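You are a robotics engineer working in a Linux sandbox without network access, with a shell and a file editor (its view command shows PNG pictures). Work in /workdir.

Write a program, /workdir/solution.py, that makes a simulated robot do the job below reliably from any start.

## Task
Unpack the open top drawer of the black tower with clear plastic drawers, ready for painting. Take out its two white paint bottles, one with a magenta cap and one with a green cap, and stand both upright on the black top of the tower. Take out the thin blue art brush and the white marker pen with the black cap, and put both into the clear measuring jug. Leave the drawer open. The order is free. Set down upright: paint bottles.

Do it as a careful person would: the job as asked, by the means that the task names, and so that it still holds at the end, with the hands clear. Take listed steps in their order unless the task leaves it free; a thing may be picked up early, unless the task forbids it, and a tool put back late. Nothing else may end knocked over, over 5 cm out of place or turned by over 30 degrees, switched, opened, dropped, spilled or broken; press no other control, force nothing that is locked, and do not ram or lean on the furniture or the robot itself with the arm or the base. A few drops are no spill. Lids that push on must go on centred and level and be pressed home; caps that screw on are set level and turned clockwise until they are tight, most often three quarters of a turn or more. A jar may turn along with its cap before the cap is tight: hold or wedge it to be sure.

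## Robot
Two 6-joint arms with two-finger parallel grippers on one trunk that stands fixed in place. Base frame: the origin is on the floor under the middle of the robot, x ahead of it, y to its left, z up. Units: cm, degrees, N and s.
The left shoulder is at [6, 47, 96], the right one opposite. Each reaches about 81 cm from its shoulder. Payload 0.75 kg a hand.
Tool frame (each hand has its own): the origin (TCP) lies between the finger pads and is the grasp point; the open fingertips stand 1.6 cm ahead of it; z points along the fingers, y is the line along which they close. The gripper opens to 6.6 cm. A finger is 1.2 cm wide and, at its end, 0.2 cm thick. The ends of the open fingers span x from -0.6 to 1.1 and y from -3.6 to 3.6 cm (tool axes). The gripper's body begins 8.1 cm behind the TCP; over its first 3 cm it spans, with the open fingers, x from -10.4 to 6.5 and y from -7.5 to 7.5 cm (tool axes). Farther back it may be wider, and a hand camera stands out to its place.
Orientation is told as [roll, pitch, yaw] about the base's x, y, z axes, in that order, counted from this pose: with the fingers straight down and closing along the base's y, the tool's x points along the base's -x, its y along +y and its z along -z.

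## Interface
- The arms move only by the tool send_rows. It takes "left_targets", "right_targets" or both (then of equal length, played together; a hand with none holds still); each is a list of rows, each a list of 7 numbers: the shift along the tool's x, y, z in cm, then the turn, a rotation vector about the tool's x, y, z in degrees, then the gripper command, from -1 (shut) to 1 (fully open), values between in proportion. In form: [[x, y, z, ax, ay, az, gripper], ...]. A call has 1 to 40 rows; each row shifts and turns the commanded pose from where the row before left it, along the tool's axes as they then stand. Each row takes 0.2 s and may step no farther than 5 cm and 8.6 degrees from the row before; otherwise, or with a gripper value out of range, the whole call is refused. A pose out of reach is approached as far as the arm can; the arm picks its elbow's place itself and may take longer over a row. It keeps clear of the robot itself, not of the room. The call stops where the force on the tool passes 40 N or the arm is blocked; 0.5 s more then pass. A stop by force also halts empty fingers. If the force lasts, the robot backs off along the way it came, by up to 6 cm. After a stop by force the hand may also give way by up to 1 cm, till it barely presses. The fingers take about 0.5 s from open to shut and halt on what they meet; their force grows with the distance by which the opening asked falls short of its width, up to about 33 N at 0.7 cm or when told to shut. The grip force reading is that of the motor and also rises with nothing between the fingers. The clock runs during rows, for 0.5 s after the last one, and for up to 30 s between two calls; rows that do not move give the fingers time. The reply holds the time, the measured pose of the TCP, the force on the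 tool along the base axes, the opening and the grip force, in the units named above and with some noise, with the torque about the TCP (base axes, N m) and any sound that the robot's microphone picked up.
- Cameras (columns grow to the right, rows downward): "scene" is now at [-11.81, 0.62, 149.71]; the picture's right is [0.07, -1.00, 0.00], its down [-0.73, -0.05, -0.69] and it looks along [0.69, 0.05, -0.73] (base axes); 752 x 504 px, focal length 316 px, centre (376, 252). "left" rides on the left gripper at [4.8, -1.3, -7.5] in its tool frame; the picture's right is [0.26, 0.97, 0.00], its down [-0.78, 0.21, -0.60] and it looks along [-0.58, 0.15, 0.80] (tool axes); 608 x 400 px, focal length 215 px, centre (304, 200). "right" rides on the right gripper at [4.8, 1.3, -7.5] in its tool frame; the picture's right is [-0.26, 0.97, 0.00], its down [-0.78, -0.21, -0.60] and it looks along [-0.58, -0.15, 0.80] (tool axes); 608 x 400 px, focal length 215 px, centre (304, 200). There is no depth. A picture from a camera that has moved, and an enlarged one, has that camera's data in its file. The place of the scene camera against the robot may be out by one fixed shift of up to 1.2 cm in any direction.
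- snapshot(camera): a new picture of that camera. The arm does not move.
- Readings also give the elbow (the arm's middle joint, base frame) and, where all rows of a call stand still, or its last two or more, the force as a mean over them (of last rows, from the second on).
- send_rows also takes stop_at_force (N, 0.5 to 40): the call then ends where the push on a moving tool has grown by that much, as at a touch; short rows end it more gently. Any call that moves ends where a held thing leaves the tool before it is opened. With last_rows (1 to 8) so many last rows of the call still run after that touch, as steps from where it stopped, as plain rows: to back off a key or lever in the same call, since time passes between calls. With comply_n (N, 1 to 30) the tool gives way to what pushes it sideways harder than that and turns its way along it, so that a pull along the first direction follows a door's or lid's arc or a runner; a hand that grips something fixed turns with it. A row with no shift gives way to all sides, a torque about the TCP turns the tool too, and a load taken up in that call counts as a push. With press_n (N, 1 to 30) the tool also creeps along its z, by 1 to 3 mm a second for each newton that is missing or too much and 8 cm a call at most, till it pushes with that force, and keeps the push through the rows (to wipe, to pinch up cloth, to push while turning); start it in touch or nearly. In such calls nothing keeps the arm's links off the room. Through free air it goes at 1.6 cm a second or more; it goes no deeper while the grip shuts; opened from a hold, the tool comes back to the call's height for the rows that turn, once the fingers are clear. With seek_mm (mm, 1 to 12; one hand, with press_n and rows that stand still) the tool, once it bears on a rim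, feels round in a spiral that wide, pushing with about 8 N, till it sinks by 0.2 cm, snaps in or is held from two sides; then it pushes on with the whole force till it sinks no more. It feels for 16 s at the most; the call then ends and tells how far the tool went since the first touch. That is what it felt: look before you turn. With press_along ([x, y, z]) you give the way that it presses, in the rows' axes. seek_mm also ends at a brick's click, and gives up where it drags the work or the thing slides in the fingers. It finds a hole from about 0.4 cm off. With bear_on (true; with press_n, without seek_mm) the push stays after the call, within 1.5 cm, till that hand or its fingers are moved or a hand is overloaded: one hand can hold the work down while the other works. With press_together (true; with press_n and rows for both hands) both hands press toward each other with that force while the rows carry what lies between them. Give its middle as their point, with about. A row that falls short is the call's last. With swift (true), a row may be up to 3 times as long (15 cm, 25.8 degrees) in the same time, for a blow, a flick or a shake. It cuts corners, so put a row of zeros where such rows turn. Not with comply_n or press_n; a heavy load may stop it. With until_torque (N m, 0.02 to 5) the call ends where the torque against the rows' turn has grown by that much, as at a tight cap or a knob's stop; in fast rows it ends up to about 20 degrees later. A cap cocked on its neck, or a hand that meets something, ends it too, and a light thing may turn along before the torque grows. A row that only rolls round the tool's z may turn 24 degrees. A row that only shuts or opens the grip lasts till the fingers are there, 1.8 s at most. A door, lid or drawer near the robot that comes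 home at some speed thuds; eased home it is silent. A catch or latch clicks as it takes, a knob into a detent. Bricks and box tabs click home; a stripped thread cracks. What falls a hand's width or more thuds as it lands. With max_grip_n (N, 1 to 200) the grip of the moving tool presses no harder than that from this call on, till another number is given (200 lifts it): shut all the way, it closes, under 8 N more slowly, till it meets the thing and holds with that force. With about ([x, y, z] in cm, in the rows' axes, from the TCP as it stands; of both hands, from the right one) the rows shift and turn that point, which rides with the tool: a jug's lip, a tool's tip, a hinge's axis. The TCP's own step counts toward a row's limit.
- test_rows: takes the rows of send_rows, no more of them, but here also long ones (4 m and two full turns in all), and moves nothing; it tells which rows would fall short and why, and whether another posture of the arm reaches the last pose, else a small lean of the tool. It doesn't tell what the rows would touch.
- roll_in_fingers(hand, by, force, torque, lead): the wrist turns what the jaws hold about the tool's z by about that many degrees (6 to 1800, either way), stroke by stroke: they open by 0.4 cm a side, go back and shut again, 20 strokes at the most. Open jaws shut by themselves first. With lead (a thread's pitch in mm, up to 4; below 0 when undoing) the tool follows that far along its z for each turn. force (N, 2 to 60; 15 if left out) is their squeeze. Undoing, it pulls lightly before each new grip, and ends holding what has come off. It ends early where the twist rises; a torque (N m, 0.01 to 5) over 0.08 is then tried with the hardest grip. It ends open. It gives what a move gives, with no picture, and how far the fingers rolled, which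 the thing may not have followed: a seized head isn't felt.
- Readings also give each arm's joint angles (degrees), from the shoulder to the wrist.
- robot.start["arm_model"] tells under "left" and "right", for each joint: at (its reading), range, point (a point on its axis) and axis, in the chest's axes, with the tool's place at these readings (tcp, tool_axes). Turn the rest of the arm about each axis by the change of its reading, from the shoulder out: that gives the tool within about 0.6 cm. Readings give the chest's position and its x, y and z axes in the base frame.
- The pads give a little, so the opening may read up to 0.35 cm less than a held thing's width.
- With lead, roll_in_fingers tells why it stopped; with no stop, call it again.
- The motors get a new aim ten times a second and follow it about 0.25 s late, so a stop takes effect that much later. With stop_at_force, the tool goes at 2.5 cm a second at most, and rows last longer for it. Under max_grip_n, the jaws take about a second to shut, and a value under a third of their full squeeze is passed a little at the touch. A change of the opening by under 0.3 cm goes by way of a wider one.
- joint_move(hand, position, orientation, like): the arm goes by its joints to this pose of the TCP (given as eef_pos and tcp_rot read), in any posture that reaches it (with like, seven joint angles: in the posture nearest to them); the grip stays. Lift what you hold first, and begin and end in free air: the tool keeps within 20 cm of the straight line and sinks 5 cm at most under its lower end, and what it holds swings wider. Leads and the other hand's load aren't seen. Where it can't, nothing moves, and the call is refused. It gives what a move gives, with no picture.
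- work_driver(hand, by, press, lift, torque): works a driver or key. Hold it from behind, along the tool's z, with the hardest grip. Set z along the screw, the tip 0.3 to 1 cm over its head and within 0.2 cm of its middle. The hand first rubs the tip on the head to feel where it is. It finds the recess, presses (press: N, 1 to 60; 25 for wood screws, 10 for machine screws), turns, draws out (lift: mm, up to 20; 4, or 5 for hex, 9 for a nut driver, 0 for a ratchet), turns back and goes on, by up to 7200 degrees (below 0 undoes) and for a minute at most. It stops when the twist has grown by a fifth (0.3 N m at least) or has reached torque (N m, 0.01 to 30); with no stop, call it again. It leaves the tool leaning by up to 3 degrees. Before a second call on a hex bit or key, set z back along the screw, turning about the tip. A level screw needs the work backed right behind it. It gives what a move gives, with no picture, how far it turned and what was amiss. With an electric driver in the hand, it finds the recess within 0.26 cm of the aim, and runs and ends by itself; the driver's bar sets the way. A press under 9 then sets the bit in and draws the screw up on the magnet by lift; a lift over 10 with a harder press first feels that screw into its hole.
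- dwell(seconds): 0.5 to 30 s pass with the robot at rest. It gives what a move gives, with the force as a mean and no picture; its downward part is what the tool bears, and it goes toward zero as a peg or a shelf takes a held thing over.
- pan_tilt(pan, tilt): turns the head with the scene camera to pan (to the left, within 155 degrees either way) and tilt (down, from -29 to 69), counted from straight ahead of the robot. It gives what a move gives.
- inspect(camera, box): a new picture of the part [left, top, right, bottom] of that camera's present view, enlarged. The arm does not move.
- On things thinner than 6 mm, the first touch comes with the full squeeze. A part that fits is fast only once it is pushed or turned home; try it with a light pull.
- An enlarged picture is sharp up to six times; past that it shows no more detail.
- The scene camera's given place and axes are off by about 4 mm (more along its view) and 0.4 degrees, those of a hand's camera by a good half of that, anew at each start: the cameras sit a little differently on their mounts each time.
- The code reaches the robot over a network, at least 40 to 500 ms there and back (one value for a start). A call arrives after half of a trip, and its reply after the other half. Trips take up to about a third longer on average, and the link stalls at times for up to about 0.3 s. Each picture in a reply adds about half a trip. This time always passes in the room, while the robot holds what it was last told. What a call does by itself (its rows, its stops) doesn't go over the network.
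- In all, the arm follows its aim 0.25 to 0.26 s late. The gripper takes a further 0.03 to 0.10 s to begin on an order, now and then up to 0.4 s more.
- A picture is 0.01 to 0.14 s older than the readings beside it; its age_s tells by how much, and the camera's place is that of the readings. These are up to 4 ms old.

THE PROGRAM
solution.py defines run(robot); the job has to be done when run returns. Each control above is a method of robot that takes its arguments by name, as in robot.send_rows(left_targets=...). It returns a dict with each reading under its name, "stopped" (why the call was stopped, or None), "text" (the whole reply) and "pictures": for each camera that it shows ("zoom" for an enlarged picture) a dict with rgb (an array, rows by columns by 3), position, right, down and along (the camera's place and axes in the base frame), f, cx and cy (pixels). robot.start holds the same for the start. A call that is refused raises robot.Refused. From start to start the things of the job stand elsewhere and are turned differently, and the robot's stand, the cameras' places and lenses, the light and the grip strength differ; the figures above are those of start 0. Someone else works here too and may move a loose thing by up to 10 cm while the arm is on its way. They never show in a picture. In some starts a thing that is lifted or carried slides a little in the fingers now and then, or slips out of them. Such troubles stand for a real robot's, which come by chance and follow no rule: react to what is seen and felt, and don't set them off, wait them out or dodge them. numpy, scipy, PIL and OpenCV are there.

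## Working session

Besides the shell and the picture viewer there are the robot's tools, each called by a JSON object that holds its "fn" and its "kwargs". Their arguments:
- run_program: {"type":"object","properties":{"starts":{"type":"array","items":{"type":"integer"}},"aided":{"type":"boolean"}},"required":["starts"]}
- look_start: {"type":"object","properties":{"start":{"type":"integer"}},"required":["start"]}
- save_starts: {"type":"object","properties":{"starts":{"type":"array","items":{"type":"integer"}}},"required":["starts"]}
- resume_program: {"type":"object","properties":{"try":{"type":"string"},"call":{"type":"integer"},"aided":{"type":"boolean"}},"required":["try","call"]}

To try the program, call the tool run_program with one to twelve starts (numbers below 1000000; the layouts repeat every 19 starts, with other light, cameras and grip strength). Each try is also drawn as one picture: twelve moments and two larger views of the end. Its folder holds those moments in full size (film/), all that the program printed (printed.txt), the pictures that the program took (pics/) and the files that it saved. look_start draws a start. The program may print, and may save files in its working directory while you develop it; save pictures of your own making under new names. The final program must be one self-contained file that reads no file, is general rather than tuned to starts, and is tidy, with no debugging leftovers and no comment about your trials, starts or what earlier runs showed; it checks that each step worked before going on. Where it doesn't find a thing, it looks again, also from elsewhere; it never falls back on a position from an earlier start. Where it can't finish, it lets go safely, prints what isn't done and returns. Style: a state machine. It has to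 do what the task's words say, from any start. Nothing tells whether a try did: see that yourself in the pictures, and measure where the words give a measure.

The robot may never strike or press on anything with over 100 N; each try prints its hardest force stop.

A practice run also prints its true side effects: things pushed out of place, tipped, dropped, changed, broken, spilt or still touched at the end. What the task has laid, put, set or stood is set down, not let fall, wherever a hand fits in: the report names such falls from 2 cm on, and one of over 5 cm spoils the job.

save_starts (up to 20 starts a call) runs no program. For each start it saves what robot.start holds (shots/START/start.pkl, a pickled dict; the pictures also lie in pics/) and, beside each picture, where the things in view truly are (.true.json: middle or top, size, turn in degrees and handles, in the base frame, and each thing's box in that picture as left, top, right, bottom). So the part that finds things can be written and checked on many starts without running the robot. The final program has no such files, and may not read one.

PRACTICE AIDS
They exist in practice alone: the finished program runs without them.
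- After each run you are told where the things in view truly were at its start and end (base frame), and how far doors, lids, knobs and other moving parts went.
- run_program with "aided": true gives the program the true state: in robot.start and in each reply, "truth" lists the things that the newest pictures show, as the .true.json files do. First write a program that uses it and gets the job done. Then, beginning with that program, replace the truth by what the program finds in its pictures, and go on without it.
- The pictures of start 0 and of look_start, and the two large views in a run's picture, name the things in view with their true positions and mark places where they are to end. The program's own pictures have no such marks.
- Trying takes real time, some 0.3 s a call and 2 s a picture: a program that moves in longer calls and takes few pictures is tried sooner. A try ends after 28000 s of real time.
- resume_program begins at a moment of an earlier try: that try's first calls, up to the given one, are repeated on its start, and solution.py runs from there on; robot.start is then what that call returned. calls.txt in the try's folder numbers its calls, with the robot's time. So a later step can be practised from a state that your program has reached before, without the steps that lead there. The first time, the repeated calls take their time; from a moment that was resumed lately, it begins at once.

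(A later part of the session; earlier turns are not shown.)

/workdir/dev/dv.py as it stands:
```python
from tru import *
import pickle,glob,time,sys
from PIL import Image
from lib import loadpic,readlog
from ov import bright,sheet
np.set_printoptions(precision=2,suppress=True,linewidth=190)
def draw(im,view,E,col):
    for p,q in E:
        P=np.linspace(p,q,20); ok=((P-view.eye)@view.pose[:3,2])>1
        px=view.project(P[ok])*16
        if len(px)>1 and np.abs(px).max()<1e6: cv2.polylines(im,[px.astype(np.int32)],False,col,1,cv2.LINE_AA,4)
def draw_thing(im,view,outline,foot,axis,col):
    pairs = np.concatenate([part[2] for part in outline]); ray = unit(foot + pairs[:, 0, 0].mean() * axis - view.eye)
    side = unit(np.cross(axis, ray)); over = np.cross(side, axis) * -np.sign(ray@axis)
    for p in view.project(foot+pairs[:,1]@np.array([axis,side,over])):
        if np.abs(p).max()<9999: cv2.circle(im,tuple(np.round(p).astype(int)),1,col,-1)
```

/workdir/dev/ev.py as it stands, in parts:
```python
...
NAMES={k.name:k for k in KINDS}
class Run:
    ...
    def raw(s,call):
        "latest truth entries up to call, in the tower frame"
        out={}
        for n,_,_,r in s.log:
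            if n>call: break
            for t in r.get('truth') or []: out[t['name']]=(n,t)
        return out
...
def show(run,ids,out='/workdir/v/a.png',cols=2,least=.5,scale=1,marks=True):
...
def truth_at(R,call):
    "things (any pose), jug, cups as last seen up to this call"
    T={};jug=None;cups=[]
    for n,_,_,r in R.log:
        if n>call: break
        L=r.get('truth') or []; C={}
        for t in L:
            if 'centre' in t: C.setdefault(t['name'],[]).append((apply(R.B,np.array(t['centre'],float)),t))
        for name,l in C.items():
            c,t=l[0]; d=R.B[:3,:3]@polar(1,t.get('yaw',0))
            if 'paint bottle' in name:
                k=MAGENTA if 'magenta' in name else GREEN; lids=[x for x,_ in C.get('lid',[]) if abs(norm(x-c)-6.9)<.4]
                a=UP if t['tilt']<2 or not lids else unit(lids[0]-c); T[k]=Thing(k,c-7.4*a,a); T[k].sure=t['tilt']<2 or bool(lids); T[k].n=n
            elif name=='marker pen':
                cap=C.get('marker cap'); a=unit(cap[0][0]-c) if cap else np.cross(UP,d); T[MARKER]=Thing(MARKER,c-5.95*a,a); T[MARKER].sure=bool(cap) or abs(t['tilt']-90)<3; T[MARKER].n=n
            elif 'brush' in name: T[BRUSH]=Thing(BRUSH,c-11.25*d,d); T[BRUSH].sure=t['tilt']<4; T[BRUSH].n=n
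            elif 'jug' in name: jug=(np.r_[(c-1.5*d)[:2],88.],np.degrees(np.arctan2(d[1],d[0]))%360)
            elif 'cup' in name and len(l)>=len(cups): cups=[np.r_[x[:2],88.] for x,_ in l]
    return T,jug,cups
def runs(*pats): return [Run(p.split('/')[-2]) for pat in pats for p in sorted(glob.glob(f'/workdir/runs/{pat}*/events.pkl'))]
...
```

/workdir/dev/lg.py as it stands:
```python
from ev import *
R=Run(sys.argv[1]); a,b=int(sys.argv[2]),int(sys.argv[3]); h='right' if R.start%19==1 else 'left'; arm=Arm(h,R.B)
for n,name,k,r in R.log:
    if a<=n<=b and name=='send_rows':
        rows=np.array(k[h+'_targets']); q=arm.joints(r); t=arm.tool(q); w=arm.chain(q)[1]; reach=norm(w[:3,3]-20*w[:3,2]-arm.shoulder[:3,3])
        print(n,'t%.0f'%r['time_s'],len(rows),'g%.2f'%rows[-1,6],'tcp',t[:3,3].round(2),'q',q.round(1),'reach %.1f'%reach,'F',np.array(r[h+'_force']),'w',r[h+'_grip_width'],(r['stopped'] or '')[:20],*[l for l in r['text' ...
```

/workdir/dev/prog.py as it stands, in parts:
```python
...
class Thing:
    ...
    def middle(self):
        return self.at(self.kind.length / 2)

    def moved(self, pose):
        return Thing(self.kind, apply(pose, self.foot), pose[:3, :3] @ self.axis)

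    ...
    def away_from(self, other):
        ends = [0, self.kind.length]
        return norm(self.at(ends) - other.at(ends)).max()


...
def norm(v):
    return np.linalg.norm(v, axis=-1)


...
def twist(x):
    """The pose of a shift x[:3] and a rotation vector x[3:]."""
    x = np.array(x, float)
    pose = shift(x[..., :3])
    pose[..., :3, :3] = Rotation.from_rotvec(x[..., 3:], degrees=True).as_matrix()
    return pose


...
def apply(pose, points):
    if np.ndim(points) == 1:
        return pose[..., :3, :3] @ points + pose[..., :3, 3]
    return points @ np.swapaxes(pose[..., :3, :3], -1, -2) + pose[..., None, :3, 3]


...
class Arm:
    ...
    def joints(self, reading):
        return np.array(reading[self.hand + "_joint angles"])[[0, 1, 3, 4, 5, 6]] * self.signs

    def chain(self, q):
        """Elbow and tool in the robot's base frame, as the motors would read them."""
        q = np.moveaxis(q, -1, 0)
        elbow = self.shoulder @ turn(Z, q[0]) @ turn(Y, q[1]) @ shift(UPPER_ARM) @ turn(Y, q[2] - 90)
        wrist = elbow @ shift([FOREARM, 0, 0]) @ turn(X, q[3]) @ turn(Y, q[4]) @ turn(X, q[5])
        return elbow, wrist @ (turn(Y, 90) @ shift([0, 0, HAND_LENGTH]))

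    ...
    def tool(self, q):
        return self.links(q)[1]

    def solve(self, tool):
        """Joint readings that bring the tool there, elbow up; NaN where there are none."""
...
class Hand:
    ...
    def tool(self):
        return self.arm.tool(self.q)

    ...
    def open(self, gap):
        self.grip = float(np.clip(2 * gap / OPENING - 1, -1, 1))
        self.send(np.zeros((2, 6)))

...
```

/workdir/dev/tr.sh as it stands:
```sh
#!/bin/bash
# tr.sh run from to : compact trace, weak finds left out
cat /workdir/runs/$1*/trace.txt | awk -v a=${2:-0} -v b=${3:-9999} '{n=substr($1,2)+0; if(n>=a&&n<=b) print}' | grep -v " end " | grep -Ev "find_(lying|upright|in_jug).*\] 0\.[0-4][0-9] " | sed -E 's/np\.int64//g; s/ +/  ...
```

```bash
cd /workdir/dev; ./tr.sh 012_start16 66 150 | grep -v calibrate | grep -Ev "find_(upright|lying) (magenta|green)" | cut -c1-140; python3 lg.py 012_start16 96 135 | cut -c1-170
```

```text
[67] touch True from 104.18 to 102.75 tips 101.40 foot [13.42 4.48 89.13]
[70] == survey green
[74] find_jug jug [18, 19] 0.81 [10.88 -10.88 88.] [(72)]
[74] find_lying marker 66.5 [18, 19] 0.90 [38.57 0.04 67.45] [-0.04 1. 0.]
[74] find_lying art bru 66.5 [18, 19] 0.96 [10.4 -5.03 66.95] [0.97 0.26 0.]
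[74] == approach marker pen
[74] best_grasp [0. 11.4 61. 0.75 -0.41 3.4] cost 13.1
[74] best_detour [1. 4.73 90. 0.54 -0.32 3.4] cost 13.4
[76] == take_aim marker pen
[77] find_near marker [20] 0.74 [38.5 -0.01 67.62] [-0.03 1. 0.]
[77] == take marker pen
[82] touch True from 69.93 to 68.59 tips 66.43
[84] touch True from 68.36 to 68.29 tips 66.39
[86] == carry marker pen
[86] best_put [-0.16 -0.05 10.57 -0.08 -0.05 2.94] cost 12.2
[87] == check_load marker pen
[89] find_held marker [21, 22] 0.66 [22.92 -6.02 97.12] [0.29 0.61 -0.74]
[89] find_jug jug [21, 22] 0.55 [10.75 -10.97 88.] [(190), (72)]
[89] == carry marker pen
[89] best_put [-0.37 -0.05 11.94 -0.01 -0.06 2.94] cost 12.7
[90] == check_load marker pen
[92] find_held marker [23, 24] 0.52 [14.86 -10.91 118.49] [-0.23 0.19 -0.95]
[92] find_jug jug [23, 24] 0.73 [10.73 -11.02 88.] [(190), (72)]
[92] == carry marker pen
[92] best_put [-0.36 -0.23 11.52 0. 0. 2.94] cost 12.0
[93] == check_load marker pen
[95] find_held marker [25, 26] 0.58 [9.41 -11.71 108.39] [-0.01 0. -1.]
[95] find_jug jug [25, 26] 0.62 [10.78 -10.94 88.] [(190), (72), (226)]
[95] == set_down marker pen
[100] == survey marker pen
[104] find_jug jug [27, 28] 0.82 [10.88 -10.84 88.] [(72)]
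[104] find_in_jug marker [27, 28] 0.83 [15.8 -9.73 100.34] [-0.45 -0.13 -0.89]
[104] find_lying art bru 66.5 [27, 28] 0.97 [10.4 -5. 66.95] [0.97 0.26 0.]
[104] == approach art brush
[104] best_grasp [0. 15.5 54. 0.01 0.39 3.39] cost 4.1
[106] == take_aim art brush
[107] find_near art bru [29] 0.76 [10.21 -5.19 66.7] [0.96 0.26 0.]
[107] find_lying art bru 66.5 [29] 0.71 [10.42 -5. 66.95] [0.97 0.26 0.]
[107] == take art brush
[111] touch True from 69.41 to 68.43 tips 66.44
[113] touch True from 68.40 to 68.17 tips 66.43
[115] == carry art brush
[115] best_put [-0.45 0.63 -9.25 0.16 -0.07 0.21] cost 3.2
[116] == check_load art brush
[118] find_held art bru [30, 31] 0.52 [23.84 -15.25 90.55] [-0. 0.92 0.39]
[118] find_jug jug [30, 31] 0.46 [10.74 -10.87 88.] [(70), (234)]
[118] == carry art brush
[118] best_put [-0.43 0.63 -9.72 0.21 -0.04 0.44] cost 3.0
[119] == check_load art brush
[121] find_held art bru [32, 33] 0.60 [12.57 -13.44 106.95] [0.28 0.21 0.94]
[121] find_jug jug [32, 33] 0.74 [10.76 -10.99 88.] [(190), (74), (54)]
[121] == carry art brush
[121] best_put [-0.71 0.35 -12.41 0.29 -0.01 0.82] cost 3.4
[122] == check_load art brush
[124] find_held art bru [34, 35] 0.32 [8.32 -9.62 93.62] [0.2 -0.02 0.98]
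[124] find_jug jug [34, 35] 0.36 [5.73 -12.08 88.] [(252), (100), (202)]
[124] == set_down art brush
[128] PRINT set_down: stopped in row 7 (left hand): the held thing left the tool; the commanded pose is now the measured one
[128] == recover art brush
[128] == survey art brush
[133] find_jug jug [36, 37] 0.28 [8.52 2.71 88.] [(154), (180), (26)]
[133] == survey art brush
[136] find_jug jug [38, 39] 0.29 [-8.41 -7.42 88.] [(310), (90), (290)]
[136] == survey art brush
[140] find_jug jug [40, 41] 0.28 [-3.19 -0.5 88.] [(46), (66), (20)]
[140] == survey art brush
[144] find_jug jug [42, 43] 0.30 [-3.06 -0.52 88.] [(20), (186), (68)]
[144] PRINT Not done: art brush
96 t254 4 g-1.00 tcp [ 10.87 -11.31 106.03] q [-32.1  37.3  50.5  16.6  38.7 157.5] reach 57.1 F [ 26.3 -16.4   5.2] w 1.68 
97 t256 9 g-1.00 tcp [ 11.04 -11.3  104.19] q [-32.1  36.6  55.5  18.7  34.2 154.1] reach 56.1 F [ 24.  -15.4   3.2] w 1.68 
98 t257 2 g-0.04 tcp [ 10.97 -11.21 104.31] q [-32.1  36.5  55.6  18.3  33.8 154.6] reach 56.1 F [ 23.1 -15.3   3.4] w 3.2 
99 t258 2 g-0.04 tcp [ 10.97 -11.21 104.31] q [-32.1  36.5  55.6  18.3  33.8 154.6] reach 56.1 F [ 22.4 -15.9   3.1] w 3.2 
100 t261 13 g-0.04 tcp [ 14.58  -9.6  109.59] q [-33.   26.5  62.5  18.2  36.9 154.7] reach 54.6 F [ 20.6 -11.6   2.4] w 3.2 
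101 t270 33 g-0.04 tcp [ 42.48   2.6  111.1 ] q [-34.1  -6.1  87.7  -4.9  90.6  12.7] reach 47.6 F [12.4 -7.5  5. ] w 3.2 
102 t271 2 g1.00 tcp [ 42.59   2.79 111.09] q [-34.2  -6.1  87.7  -5.2  91.   12.3] reach 47.6 F [ 4.3 -2.9 -2.3] w 6.6 
105 t280 2 g0.30 tcp [ 42.65   2.8  111.27] q [-34.2  -6.3  87.6  -5.2  91.1  12.3] reach 47.6 F [ 1.8 -1.6 -2.7] w 4.29 
106 t286 23 g0.30 tcp [29.46  0.63 73.78] q [ -43.5   37.6  112.9   98.8   16.7 -109.7] reach 38.3 F [ 1.8 -1.   3.4] w 4.29 
108 t288 9 g0.30 tcp [28.11 -0.36 70.81] q [ -42.3   43.9  108.3  106.7   17.  -116.6] reach 40.1 F [-6.4  5.   8.8] w 4.29 
109 t290 6 g0.30 tcp [26.85 -1.05 69.65] q [ -41.6   47.1  104.6  107.4   17.1 -117.1] reach 41.6 F [-7.8  7.   7.1] w 4.29 
110 t292 8 g0.30 tcp [26.66 -0.99 68.64] q [ -41.6   48.9  103.6  110.6   17.2 -120.4] reach 41.9 F [-8.9  7.4 15. ] w 4.29 
111 t294 5 g0.30 tcp [26.61 -1.   68.67] q [ -41.6   48.9  103.5  110.4   17.2 -120.2] reach 42.0 F [-2.1  2.4  7.4] w 4.28 
112 t295 2 g-0.52 tcp [26.57 -1.   68.64] q [ -41.6   49.   103.5  111.3   17.3 -120.9] reach 42.0 F [-5.7  3.   6.6] w 1.6 
113 t297 8 g-0.52 tcp [26.56 -1.01 68.41] q [ -41.6   49.4  103.3  111.9   17.4 -121.6] reach 42.1 F [-4.8  4.1  7.7] w 1.6 
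114 t299 2 g-1.00 tcp [26.57 -0.93 68.39] q [ -41.7   49.4  103.3  111.6   17.4 -121.6] reach 42.1 F [-3.1  3.1  6.6] w 0.64 
115 t301 8 g-1.00 tcp [26.91 -1.05 70.82] q [ -41.6   45.1  105.3  102.3   16.7 -112. ] reach 41.3 F [  6.1  -7.2 -12.7] w 0.64 
116 t308 22 g-1.00 tcp [24.58 -0.38 98.03] q [ -41.2   18.9   84.4   16.4   51.8 -113.4] reach 48.6 F [ 0.9 -2.3 -8.1] w 0.64 
119 t316 19 g-1.00 tcp [ 18.96 -10.4  122.26] q [ -23.7   16.    60.2  -20.2   40.1 -151.5] reach 55.1 F [-16.8   8.   -8.2] w 0.64 
122 t321 7 g-1.00 tcp [ 13.11 -10.17 110.39] q [ -24.4   29.7   58.   -29.5   37.4 -152.2] reach 55.6 F [-17.    7.5  -0.6] w 0.63 
125 t324 3 g-1.00 tcp [ 13.05 -10.3  110.25] q [ -24.4   29.4   59.3  -30.4   35.5 -151.2] reach 55.3 F [11.7 -3.  18.4] w 0.63 
126 t325 2 g-1.00 tcp [ 13.21 -10.34 110.28] q [ -24.3   29.2   59.4  -30.2   35.9 -151.2] reach 55.3 F [10.6 -2.8 22.5] w 0.63 
127 t327 3 g-1.00 tcp [ 13.48 -10.39 110.2 ] q [ -24.2   28.6   60.5  -30.4   35.5 -151. ] reach 55.1 F [14.4 -4.6 32.7] w 0.63 
128 t328 8 g-1.00 tcp [ 13.38 -10.37 101.83] q [ -24.1   33.2   64.9  -32.3   34.4 -147.6] reach 54.1 F [-9.1  3.4 -5.3] w 0.03 stopped in row 7 (le
129 t339 40 g-1.00 tcp [ 43.25  -3.36 108.24] q [-18.2  -9.5  98.8 -16.6  78.   27.6] reach 43.7 F [11.5 -5.3  3.6] w 0.03 
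130 t340 3 g-1.00 tcp [ 45.14  -2.96 108.1 ] q [-17.9 -11.5 100.6 -15.5  80.6  36.6] reach 43.1 F [10.2 -4.4  1.2] w 0.03 
131 t341 2 g1.00 tcp [ 45.23  -2.98 108.04] q [-17.8 -11.6 100.8 -15.5  80.6  36.8] reach 43.0 F [10.8 -4.   3.9] w 6.62 
134 t355 31 g1.00 tcp [ 44.23   4.06 129.87] q [ -31.7  -23.6   79.4  -12.5   75.7 -147.7] reach 50.2 F [ 1.6  0.4 -5.4] w 6.62 
```

View /workdir/runs/012_start16/film.png

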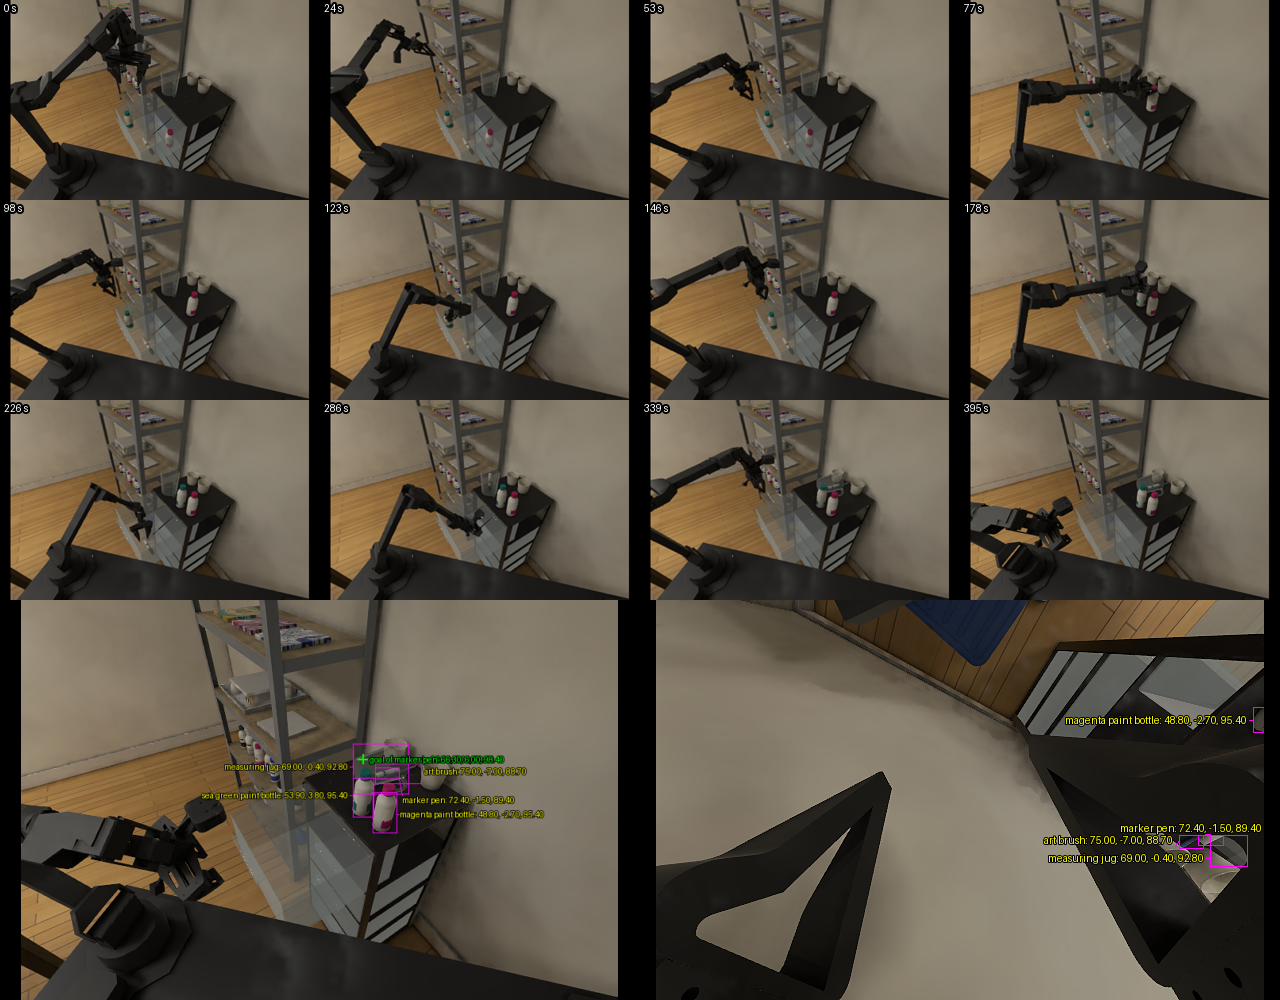

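```bash
cd /workdir/dev; python3 - <<'EOF'
from ev import *
np.set_printoptions(precision=2,suppress=True,linewidth=170)
R=Run('012_start16')
for n,name,k,r in R.log:
    if 114<=n<=128:
        for t in r.get('truth') or []:
            if ('brush' in t['name'] or 'jug' in t['name']) and name!='send_rows': print(n,t['name'],apply(R.B,np.array(t['centre'],float)),t['tilt'],(t['yaw']-135)%360)
        if name=='send_rows': print(n,[l for l in r['text'].split('\n') if not any(l.startswith(x) for x in ('time','left','right','chest','head'))])
for e in R.ev:
    if e[1]=='state' and 114<=e[0]<=128 and e[7]: 
        h=Thing(BRUSH,*e[7]).moved(e[8]); print(e[0],e[2],'held foot',h.foot,'mid',h.middle(),'axis',h.axis,'in tool',e[7])
show('012_start16',[30,31,32,33,34,35],least=0.3)
EOF
```

```text
114 []
115 []
116 []
117 art brush [23.48 -4.95 94.5 ] 50 89.0
117 measuring jug [11.31 -9.33 95.2 ] 0 73.0
118 art brush [23.48 -4.95 94.5 ] 50 89.0
118 measuring jug [11.31 -9.33 95.2 ] 0 73.0
119 []
120 art brush [ 15.7  -11.03 116.7 ] 107 36.0
120 measuring jug [11.31 -9.33 95.2 ] 0 73.0
121 art brush [ 15.7  -11.03 116.7 ] 107 36.0
121 measuring jug [11.31 -9.33 95.2 ] 0 73.0
122 []
123 art brush [  7.92  -9.62 105.6 ] 128 359.0
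123 measuring jug [ 7.14 -8.84 96.7 ] 28 73.0
124 art brush [  7.92  -9.62 105.6 ] 128 359.0
124 measuring jug [ 7.14 -8.84 96.7 ] 28 73.0
125 []
126 []
127 []
128 ['stopped in row 7 (left hand): the held thing left the tool; the commanded pose is now the measured one']
115 take held foot [10.6  -5.39 69.36] mid [21.42 -2.32 69.35] axis [ 0.96  0.27 -0.  ] in tool (array([-12.26,   0.  ,  10.45]), array([ 0.81, -0.  , -0.59]))
116 carry held foot [ 23.74 -15.25  90.57] mid [23.64 -4.85 94.85] axis [-0.01  0.92  0.38] in tool (array([-12.26,   0.  ,  10.45]), array([ 0.81, -0.  , -0.59]))
118 check_load held foot [ 23.84 -15.25  90.55] mid [23.83 -4.9  94.97] axis [-0.    0.92  0.39] in tool (array([-12.1 ,   0.09,  10.58]), array([ 0.8 , -0.  , -0.61]))
119 carry held foot [ 14.52 -13.41 106.08] mid [ 16.68 -11.2  116.9 ] axis [0.19 0.2  0.96] in tool (array([-12.1 ,   0.09,  10.58]), array([ 0.8 , -0.  , -0.61]))
121 check_load held foot [ 12.57 -13.44 106.95] mid [ 15.69 -11.07 117.49] axis [0.28 0.21 0.94] in tool (array([-10.64,  -0.05,  11.98]), array([ 0.74,  0.02, -0.67]))
122 carry held foot [ 8.07 -9.71 94.19] mid [ 10.23  -9.74 105.23] axis [ 0.19 -0.    0.98] in tool (array([-10.64,  -0.05,  11.98]), array([ 0.74,  0.02, -0.67]))
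124 check_load held foot [ 8.09 -9.7  94.19] mid [ 10.24  -9.75 105.24] axis [ 0.19 -0.    0.98] in tool (array([-10.64,  -0.05,  11.98]), array([ 0.74,  0.02, -0.67]))
128 set_down held foot [10.16 -9.44 85.23] mid [11.07 -9.79 96.44] axis [ 0.08 -0.03  1.  ] in tool (array([-10.64,  -0.05,  11.98]), array([ 0.74,  0.02, -0.67]))
```

View /workdir/v/a.png

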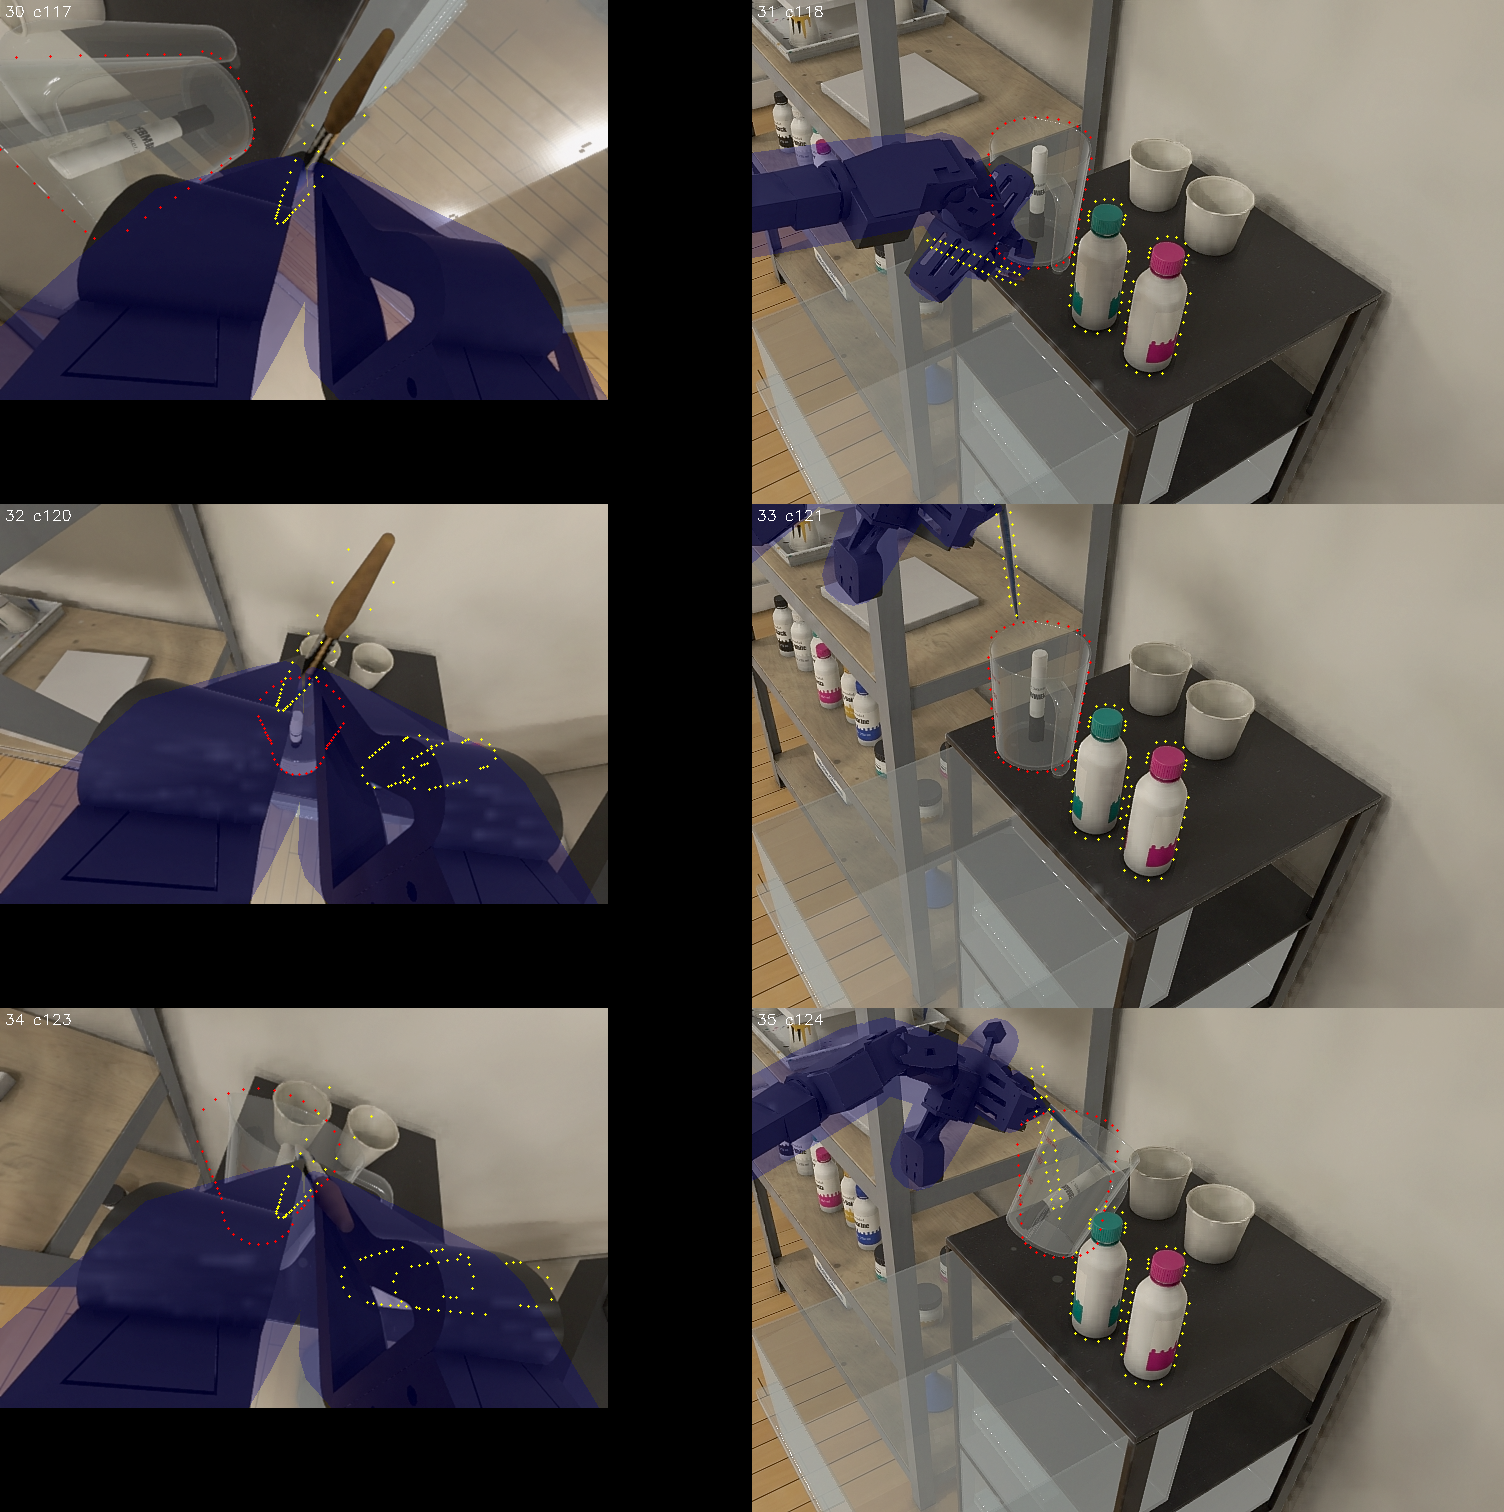

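```bash
cd /workdir/dev; cat > t_path.py <<'EOF'
from ev import *
np.set_printoptions(precision=1,suppress=True,linewidth=170)
R=Run(sys.argv[1]); call=int(sys.argv[2]); h='right' if R.start%19==1 else 'left'
st=[e for e in R.ev if e[1]=='state' and e[0]<call][-1]; arm=Arm(h,st[10]); arm.errors=st[9]; nom=Arm(h,np.eye(4))
rows=np.array([l for l in R.log if l[0]==call][0][2][h+'_targets']); prev=[l for l in R.log if l[0]<call and l[1]=='send_rows'][-1][3]
fol=[e for e in R.ev if e[1]=='follow' and e[0]<call][-1]; q=arm.joints(prev); pose=arm.chain(q+fol[5])[1]; print('jug',st[5],'tool',arm.tool(q)[:3,3])
k=NAMES[st[3]]
for r in rows:
    pose=pose@twist(r[:6]); qq=nom.solve(pose); t=arm.tool(qq)
    print(qq,t[:3,3],*( [Thing(k,*st[7]).moved(t).foot,Thing(k,*st[7]).moved(t).axis*10] if st[7] else []))
EOF
python3 t_path.py 012_start16 122; ./tr.sh 012_start16 10 67 | grep -Ev "calibrate|find_jug|marker|art bru|cup" | cut -c1-130
```

```text
jug [ 10.8 -11.   88. ] tool [ 18.7 -10.3 121.4]
[ -24.1   18.8   59.9  -22.8   39.4 -152. ] [ 17.1  -9.8 119. ] [ 11.2 -12.  104.2] [2.6 1.5 9.5]
[ -24.3   21.3   59.8  -24.6   39.1 -152.2] [ 16.   -9.6 116.7] [ 10.4 -11.1 101.8] [2.5 1.1 9.6]
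[ -24.3   23.7   59.3  -25.4   38.6 -152.4] [ 15.1  -9.9 114.6] [  9.8 -11.   99.5] [2.3 0.8 9.7]
[ -24.3   26.2   58.8  -26.3   38.1 -152.6] [ 14.2 -10.1 112.3] [  9.2 -10.8  97.1] [2.  0.6 9.8]
[ -24.3   28.7   58.4  -27.3   37.7 -152.8] [ 13.4 -10.2 110.1] [  8.7 -10.5  94.8] [1.9 0.3 9.8]
[ -24.4   30.5   57.9  -29.1   37.6 -152.5] [ 12.7 -10.  108.5] [ 8.2 -9.8 93.1] [ 1.7 -0.1  9.8]
[ -24.4   30.5   57.9  -29.1   37.6 -152.5] [ 12.7 -10.  108.5] [ 8.2 -9.8 93.1] [ 1.7 -0.1  9.8]
[12] find_lying magenta 66.5 [1, 2] 0.60 [29.53 16.86 69.1] [-0.63 -0.77 0.]
[12] find_upright magenta 66.5 [1, 2] 0.80 [26.16 12.76 66.5] 
[12] find_lying green p 66.5 [1, 2] 0.62 [35.32 -3.27 69.1] [0.01 -1. 0.]
[12] find_upright green p 66.5 [1, 2] 0.89 [41.38 -14.31 66.5] 
[12] == approach magenta
[12] best_grasp [1. 14.3 79. 0.37 0.35 2.84] cost 1.2
[14] == take_aim magenta
[15] find_near magenta [3] 0.69 [25.99 12.55 66.67] 
[15] == take magenta
[19] == carry magenta
[19] best_put [0.75 0.75 -18.1 -0.18 -0.79 0.24] cost 0.8
[20] == check_load magenta
[22] find_held magenta [4, 5] 0.53 [23.82 11.98 92.06] [0. 0.02 1.]
[22] == carry magenta
[22] best_put [0.76 0.76 -18.44 -1. 0.35 0.81] cost 0.8
[23] == check_load magenta
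[25] find_held magenta [6, 7] 0.55 [12.08 12.2 91.72] [0.03 -0.01 1.]
[25] == set_down magenta
[30] touch True from 105.09 to 102.45 tips 101.64 foot [11.68 12.37 87.89]
[33] == survey magenta
[37] find_lying magenta 88.0 [8, 9] 0.75 [11.04 11.8 90.6] [-0.76 -0.65 0.]
[37] find_upright magenta 88.0 [8, 9] 0.94 [11.95 12.3 88.] 
[37] find_upright green p 66.5 [8, 9] 0.88 [41.38 -14.3 66.5] 
[37] == approach green
[37] best_grasp [1. 14.3 55. 0.88 -0.67 1.81] cost 5.9
[40] == take_aim green
[41] find_near green p [10] 0.61 [41.87 -14.69 66.15] 
[41] == take green
[45] == carry green
[45] best_put [0.79 0.27 9.34 0.33 -0.76 2.18] cost 2.1
[46] PRINT carry: stopped in row 10 (left hand): the held thing left the tool; the commanded pose is now the measured one
[46] == recover green
[46] == survey green
[50] find_lying magenta 88.0 [11, 12] 0.74 [11.07 11.83 90.6] [-0.76 -0.65 0.]
[50] find_upright magenta 88.0 [11, 12] 0.97 [11.93 12.31 88.] 
[50] find_lying green p 66.5 [11, 12] 0.50 [45.9 -6.86 69.1] [-0.75 -0.67 0.]
[50] find_upright green p 66.5 [11, 12] 0.96 [39.37 -11.98 66.5] 
[50] == approach green
[50] best_grasp [1. 14.3 55. 0.16 -0.65 3.22] cost 2.1
[52] == take_aim green
[53] find_near green p [13] 0.61 [39.9 -12.27 66.22] 
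[53] == take green
[57] == carry green
[57] best_put [0.79 0.27 8.67 0.01 -0.82 2.91] cost 2.1
[58] == check_load green
[60] find_held green p [14, 15] 0.57 [25.62 0.02 91.3] [-0.13 -0.1 0.99]
[60] find_upright magenta 88.0 [14, 15] 0.84 [11.99 12.53 88.] 
[60] == carry green
[60] best_put [0.86 0.28 15.76 0.14 -0.81 0.] cost 2.4
[61] == check_load green
[63] find_held green p [16, 17] 0.59 [13.54 4.24 91.59] [0.04 0.01 1.]
[63] find_upright magenta 88.0 [16, 17] 0.78 [11.9 12.5 88.] 
[63] == set_down green
[67] touch True from 104.18 to 102.75 tips 101.40 foot [13.42 4.48 89.13]
```

```bash
cd /workdir/dev; python3 - <<'EOF'
from ev import *
np.set_printoptions(precision=2,suppress=True,linewidth=170)
R=Run('012_start16')
for n,name,k,r in R.log:
    if n in (103,104,117,118,120,121,123,124):
        for t in r.get('truth') or []:
            if 'marker' in t['name'] and 'centre' in t: print(n,t['name'],apply(R.B,np.array(t['centre'],float)),t['tilt'],(t['yaw']-135)%360)
print([t for t in R.log[122][3]['truth'] if 'brush' in t['name']])
# slides: true pose of the held thing in the tool frame at each check
for R in runs('012'):
    out=[]
    for e in R.ev:
        if e[1]=='state' and e[2] in('take','check_load') and e[7]:
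            k=NAMES[e[3]]; m=Thing(k,*e[7])
            if e[2]=='take': out.append('\n   %-7s take %s'%(k.name[:7],m.at(7.4 if k.bottle else 5.95 if k is MARKER else 11.25).round(1))); continue
            n,t=R.raw(e[0]).get(k.name if k is not GREEN else 'sea '+k.name,(0,None))
            if n>=e[0]-1: out.append(str(apply(inv(e[8]),apply(R.B,np.array(t['centre'],float))).round(1)))
            else: out.append('-')
    print(R.run,' '.join(out).replace('  ',' ').replace('[ ','['))
EOF
```

```text
103 marker pen [ 10.18 -11.6   95.5 ] 180 286.0
103 marker cap [ 10.18 -11.46  90.4 ] 180 286.0
104 marker pen [ 10.18 -11.6   95.5 ] 180 286.0
104 marker cap [ 10.18 -11.46  90.4 ] 180 286.0
117 marker pen [ 10.18 -11.6   95.5 ] 180 286.0
117 marker cap [ 10.18 -11.46  90.4 ] 180 286.0
118 marker pen [ 10.18 -11.6   95.5 ] 180 286.0
118 marker cap [ 10.18 -11.46  90.4 ] 180 286.0
120 marker pen [ 10.18 -11.6   95.5 ] 180 286.0
120 marker cap [ 10.18 -11.46  90.4 ] 180 286.0
121 marker pen [ 10.18 -11.6   95.5 ] 180 286.0
121 marker cap [ 10.18 -11.46  90.4 ] 180 286.0
123 marker pen [  6.58 -10.68  95.4 ] 109 275.0
123 marker cap [ 11.31 -10.75  93.7 ] 109 275.0
124 marker pen [  6.58 -10.68  95.4 ] 109 275.0
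124 marker cap [ 11.31 -10.75  93.7 ] 109 275.0
[{'name': 'art brush', 'centre': [67.2, 10.1, 105.6], 'size': [22.5, 0.9, 1.0], 'yaw': 134.0, 'tilt': 128, 'foot_top_z': [96.6, 114.6]}]
012_start10 
  magenta take [6.1 -0.  3. ] [5.8 0.2 3.2] [5.9 0.4 3.2] 
  green p take [-6.2 0.  3. ] [-6.2 0.2 2.8] [-6.3 0.3 3. ] 
  marker take [-4.  0.  2.5] [-3.  0.3 2.6] [-3.2 0.1 2.8] [-3.1 0.2 2.9] [-3.  0.3 2.9] 
  art bru take [-3.6 0.  3.4] [-2.8 -0.  3.4] [-2.8 0.1 3.7] [-3.1 0.2 3.7]
012_start11 
  magenta take [6.2 -0.  3.2] [6. -0.1 3.2] [6.1 -0.1 3.3] 
  green p take [6.2 -0.  3.1] [5.8 -0.3 2.6] [5.9 -0.3 2.8] 
  marker take [-3.7 0.  2.9] [-2.3 -0.1 2.4] [-2.3 -0.1 2.5] [-2.5 -0.2 2.6] 
  art bru take [-3.7 0.  3.4] [-3.8 -0.1 3.3] [-3.7 -0.1 3.4] [-3.9 0.  3.3]
012_start12 
  magenta take [-6.2 0.  3.1] [-6.2 -0.3 3.5] [-6.2 -0.3 3.5] 
  green p take [-6.6 0.  1.3] [-6.6 -0.2 1.1] [-6.6 -0.2 1. ] 
  marker take [-3.7 0.  2.9] [-2.6 -0.1 3.1] [-2.5 -0.1 3.2] [-2.5 -0.1 3.2] 
  art bru take [3.8 0. 3.1] [3.2 0. 3. ] [3.2 -0.  3.3] [3.2 -0.1 3.2]
012_start13 
  magenta take [6.8 -0.  0.3] [7.1 0. 0.4] [7.2 -0.4 0.5] 
  green p take [6.2 -0.  3. ] [6. -0.4 2.8] [6. -0.2 3. ] 
  marker take [-3.7 0.  2.9] [-3.3 -0.3 3.4] [-3.4 -0.3 3.6] [-3.3 -0.3 3.5] 
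  art bru take [-4.2 0.  1.5] [-3.2 -0.6 1.6] [-3.2 -0.7 1.9] [-3.4 -0.5 2. ]
012_start14 
  magenta take [6. 0. 3.1] [5.9 0.1 3. ] [5.8 0.1 3. ] 
  green p take [5.8 0. 4. ] [5.7 -0.4 3.3] [5.6 -0.3 3.6] 
  marker take [-4. 0. 3.] [-2.2 0.3 2.5] [-2.2 0.3 2.7] [-2.4 0.1 2.8] 
  art bru take [-3.3 0.  3.9] [-3.3 0.3 4.4] [-3.2 0.2 4.5] [-3.5 0.2 4.6]
012_start15 
  magenta take [6.9 -0.  0.4] [7.1 0. 0.5] [7.1 -0.3 0.5] 
  green p take [6.7 -0.  1.2] [6.8 -0.3 0.8] [6.7 -0.1 1.1] 
  marker take [-3.7 0.  2.9] [-3.  0.1 3.5] [-2.9 0.1 3.7] [-2.9 0.1 3.8] 
  art bru take [3.6 0. 3.2] [2.9 0. 3.3] [3.1 0. 3.5] [3.1 -0.  3.6]
012_start16 
  magenta take [6.7 -0.  1.3] [6.8 0.1 1.3] [6.9 0.1 1.3] 
  green p take [5.7 0. 4. ] 
  green p take [5.6 0. 3.9] [5.6 -0.2 3.3] [5.4 -0.3 3.4] 
  marker take [-3.7 0.  2.9] [-3.2 0.3 3.3] [-3.2 0.3 3.4] [-3.4 0.3 3.6] 
  art bru take [-3.2 0.  3.8] [-3. -0.  4.3] [-3.  0.3 4.7] [-0.8 0.4 6.2]
012_start17 
  magenta take [5.8 -0.  3.9] [5.5 0.3 4.2] [5.7 0.3 4.4] 
  green p take [6.2 0. 3.1] 
  green p take [-6.1 0.  3. ] [-5.9 0.3 3.1] [-6.1 0.1 3.3] 
  marker take [-3.8 0.  3. ] [-2.2 0.3 2.7] [-2.4 0.3 3. ] [-2.6 0.1 3.1] 
  art bru take [3.6 -0.  3.1] [3.5 0.1 3.5] [3.7 0.1 3.8] [3.6 0.1 3.8]
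012_start20 
  magenta take [5.7 -0.  4. ] [5.3 0.1 4.1] [5.5 -0.  4.1] 
  green p take [-5.8 0.  4. ] [-6.  0.4 4.2] [-5.9 0.  4.1] [-6.  0.  4.1] [-6.1 0.  4. ] 
  marker take [-0.3 -0.  0.8] 
  marker take [-4.9 -0.  3. ] [-3.7 -0.2 2.1] [-3.8 0.1 2.2] [-3.8 0.2 2.1] 
  art bru take [-4.4 -0.  1.5] [-5. -0.2 1.3] [-5.1 0.2 1.6] [-5.1 0.  1.5]
012_start7 
  magenta take [6.8 -0. -0.8] [7.3 0. -0.7] [7.3 0. -0.7] 
  green p take [5.2 0. 4.7] [5. -0.3 4.5] [4.9 -0.  4.6] 
  marker take [-3.8 0.  3. ] [-3.6 -0.2 3.3] [-3.6 -0.3 3.7] [-3.6 -0.3 3.7] 
  art bru take [-3.5 0.  3.3] [-1.5 0.3 5.2] [-1.9 0.1 5.2] [-1.8 -0.1 5.1]
012_start8 
  magenta take [6.8 -0.  1.2] [6.9 0.1 1.1] [7.2 -0.  1.1] 
  green p take [6.1 -0.  3. ] [6.1 -0.3 2.5] [6.2 -0.1 2.6] 
  marker take [-3.9 0.  2.5] [-3.4 0.3 2.9] [-3.6 0.  3.1] [-3.3 0.1 3.2] 
  art bru take [-3.8 0.  2.8] [-4.  0.3 3. ] [-3.8 0.  3.3] [-4.  0.1 3.3]
012_start9 
  magenta take [-6.2 0.  3. ] [-6.1 -0.2 3.2] [-6.3 -0.1 3.2] 
  green p take [6.2 0. 3. ] [6. -0.3 2.9] [6.2 -0.2 3. ] 
  marker take [-3.7 0.  2.9] [-3.5 -0.1 3.3] [-3.5 -0.1 3.4] [-3.4 0.  3.4] 
  art bru take [-4.1 0.  2.9] [-3.4 -0.  2.8] [-3.5 -0.1 3.1] [-3.6 -0.1 3.1]
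```

```bash
cd /workdir/dev; cat >> ev.py <<'EOF'
EOF
python3 - <<'EOF'
import re
s=open('ev.py').read()
s=s.replace("""T[BRUSH]=Thing(BRUSH,c-11.25*d,d); T[BRUSH].sure=t['tilt']<4; T[BRUSH].n=n""","""
                lo,hi=t['foot_top_z']; el=0 if hi-lo<1.3 else np.arcsin(min((hi-lo-.15)/22.5,1)); a=d*np.cos(el)+UP*np.sin(el)
                T[BRUSH]=Thing(BRUSH,c-11.25*a,a); T[BRUSH].sure=el==0; T[BRUSH].n=n; T[BRUSH].other=Thing(BRUSH,c-11.25*a*[1,1,-1],a*[1,1,-1])""")
open('ev.py','w').write(s)
EOF
cat > t_held.py <<'EOF'
from ev import *
np.set_printoptions(precision=1,suppress=True,linewidth=170)
for R in runs(*sys.argv[1:]):
    out=[]
    for i,e in enumerate(R.ev):
        if e[1]=='state' and e[2] in('take_aim','take','check_load') and NAMES[e[3]] in (MARKER,BRUSH):
            k=NAMES[e[3]]; T=truth_at(R,e[0])[0].get(k)
            if e[2]=='take_aim':
                m=Thing(k,*e[4][k.name]); out.append('\n  %s aim %.1f'%(k.name[:3],(m.foot-T.foot)@T.axis)); last=T; continue
            if not e[7]: continue
            m=Thing(k,*e[7]).moved(e[8])
            if e[2]=='take': out.append('took %.1f |'%((m.foot-last.foot)@last.axis)); continue
            if T.n<e[0]-1: out.append('-'); continue
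            if k is BRUSH and T.other.away_from(m)<T.away_from(m): T=T.other
            far=0 if norm(e[7][0])>k.length/2 else k.length
            sc=[x for x in R.ev[:i] if x[1]=='find' and x[2]=='find_held'][-1][5][0]
            out.append('%.2f %s'%(sc,m.at(far)-T.at(far)))
    print(R.run,' '.join(out).replace('  ',' ').replace('[ ','['))
EOF
python3 t_held.py 012
```

```text
012_start10 
 mar aim 0.6 took 0.7 | 0.62 [-0.4 -0.3 -1.4] 0.47 [-0.2 -0.3 -1.2] 0.63 [-0.3 -0.2 0.1] 0.56 [-0.4 -0.1 -0.1] 
 art aim 0.7 took 0.7 | 0.49 [0.8 -0.8 1.2] 0.70 [-0.2 -0.3 -0.3] 0.68 [-0.6 0.3 -0.6]
012_start11 
 mar aim 1.0 took 1.2 | 0.49 [0.3 -1.8 -0.5] 0.44 [0.4 -0.7 -1.6] 0.67 [-0.1 -0.1 -0.5] 
 art aim 0.5 
 art aim -2.1 
 art aim 0.2 took 0.4 | 0.60 [-0.3 -0.2 0.5] 0.72 [-1.2 -1.  0.4] 0.67 [-1.2 -0.9 -0. ]
012_start12 
 mar aim 1.0 took 1.0 | 0.48 [0.4 -0.9 -0.4] 0.60 [-0.9 -0.3 -0.5] 0.60 [-0.4 -0.3 -0.4] 
 art aim 0.8 took 0.8 | 0.56 [0.2 -0.9 0.1] 0.64 [-0.5 -0.6 -0.5] 0.68 [-0.3 -0. -1. ]
012_start13 
 mar aim -0.2 took -0.1 | 0.63 [0.1 0.1 0.1] 0.50 [0.4 -0.  0.1] 0.54 [0.3 -0. -0.2] 
 art aim 0.9 took 1.0 | 0.62 [0.8 -0.4 0.7] 0.73 [0.8 -0.3 0.1] 0.74 [1.1 0. 0.2]
012_start14 
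 mar aim 1.3 took 1.4 | 0.58 [-0.2 -0.7 -0.7] 0.62 [-0.4 -0.5 -0.1] 0.58 [-0.5 -0.4 -0.2] 
 art aim 0.6 took 0.7 | 0.53 [-0.4 -0.6 0. ] 0.55 [-1.2 -0.8 0.5] 0.55 [-2.1 -0.7 0.6]
012_start15 
 mar aim 0.1 took 0.2 | 0.68 [-0.4 -0.5 -0.6] 0.54 [-0.5 -0.1 -0.5] 0.55 [-0.1 -0.1 -0. ] 
 art aim 0.5 took 0.3 | 0.55 [0.2 -0.7 0. ] 0.73 [-0.1 -0.1 -0.2] 0.71 [0.1 -0. -0.2]
012_start16 
 mar aim -0.1 took -0.0 | 0.66 [0.1 -0.2 -0.2] 0.52 [-0.4 -0.3 -0.2] 0.58 [-0.4 -0.3 0. ] 
 art aim 0.1 took 0.4 | 0.52 [0.5 -0.5 1.6] 0.60 [-0.7 -0.6 1.1] 0.32 [7. -0.2 -2.5]
012_start17 
 mar aim 1.3 took 1.3 | 0.64 [-0.1 -0.4 -0.9] 0.63 [-0.6 -0.7 -0.1] 0.57 [-0. -0.2 0.2] 
 art aim 0.1 took 0.1 | 0.56 [-0.3 -0.7 -0.6] 0.71 [-0.7 -0.1 0.3] 0.71 [-1.2 -0.6 -0.2]
012_start20 
 mar aim 0.5 took 0.3 | 
 mar aim -1.2 took -0.8 | 0.53 [1.4 -0.4 -0.1] 0.49 [0.8 0.6 -0.3] 0.54 [0.  0.1 -0.5] 
 art aim 0.6 took 0.5 | 0.54 [-0.4 0.1 -1.2] 0.54 [0. 0. 0.5] 0.56 [0.2 0.4 0.6]
012_start7 
 mar aim -0.2 took -0.1 | 0.63 [-0.3 0.2 -0. ] 0.49 [-0.6 -0.5 0.1] 0.55 [-0.3 -0.6 -0.4] 
 art aim 0.3 took 0.1 | 0.38 [7.8 3.7 1.2] 0.53 [0.7 0.2 -0.1] 0.56 [0.5 0.3 -0.1]
012_start8 
 mar aim -0.0 took -0.0 | 0.66 [-0.6 -0.6 -0.5] 0.62 [0.2 0.2 -0.1] 0.56 [-0.4 -0.1 -0.2] 
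 art aim 0.4 took 0.4 | 0.62 [-0.1 -0.1 0.6] 0.66 [-0.2 0.3 -0.5] 0.58 [-1.3 -0. -0.2]
012_start9 
 mar aim -0.1 took -0.1 | 0.65 [-0.1 -0.2 -1. ] 0.55 [0.1 -0.2 -0.3] 0.51 [-0.2 -0.2 -0.3] 
 art aim 0.6 took 0.6 | 0.47 [0.5 0.8 -0.1] 0.65 [0.4 0.4 -0. ] 0.62 [-0.2 -0.2 0.1]
```

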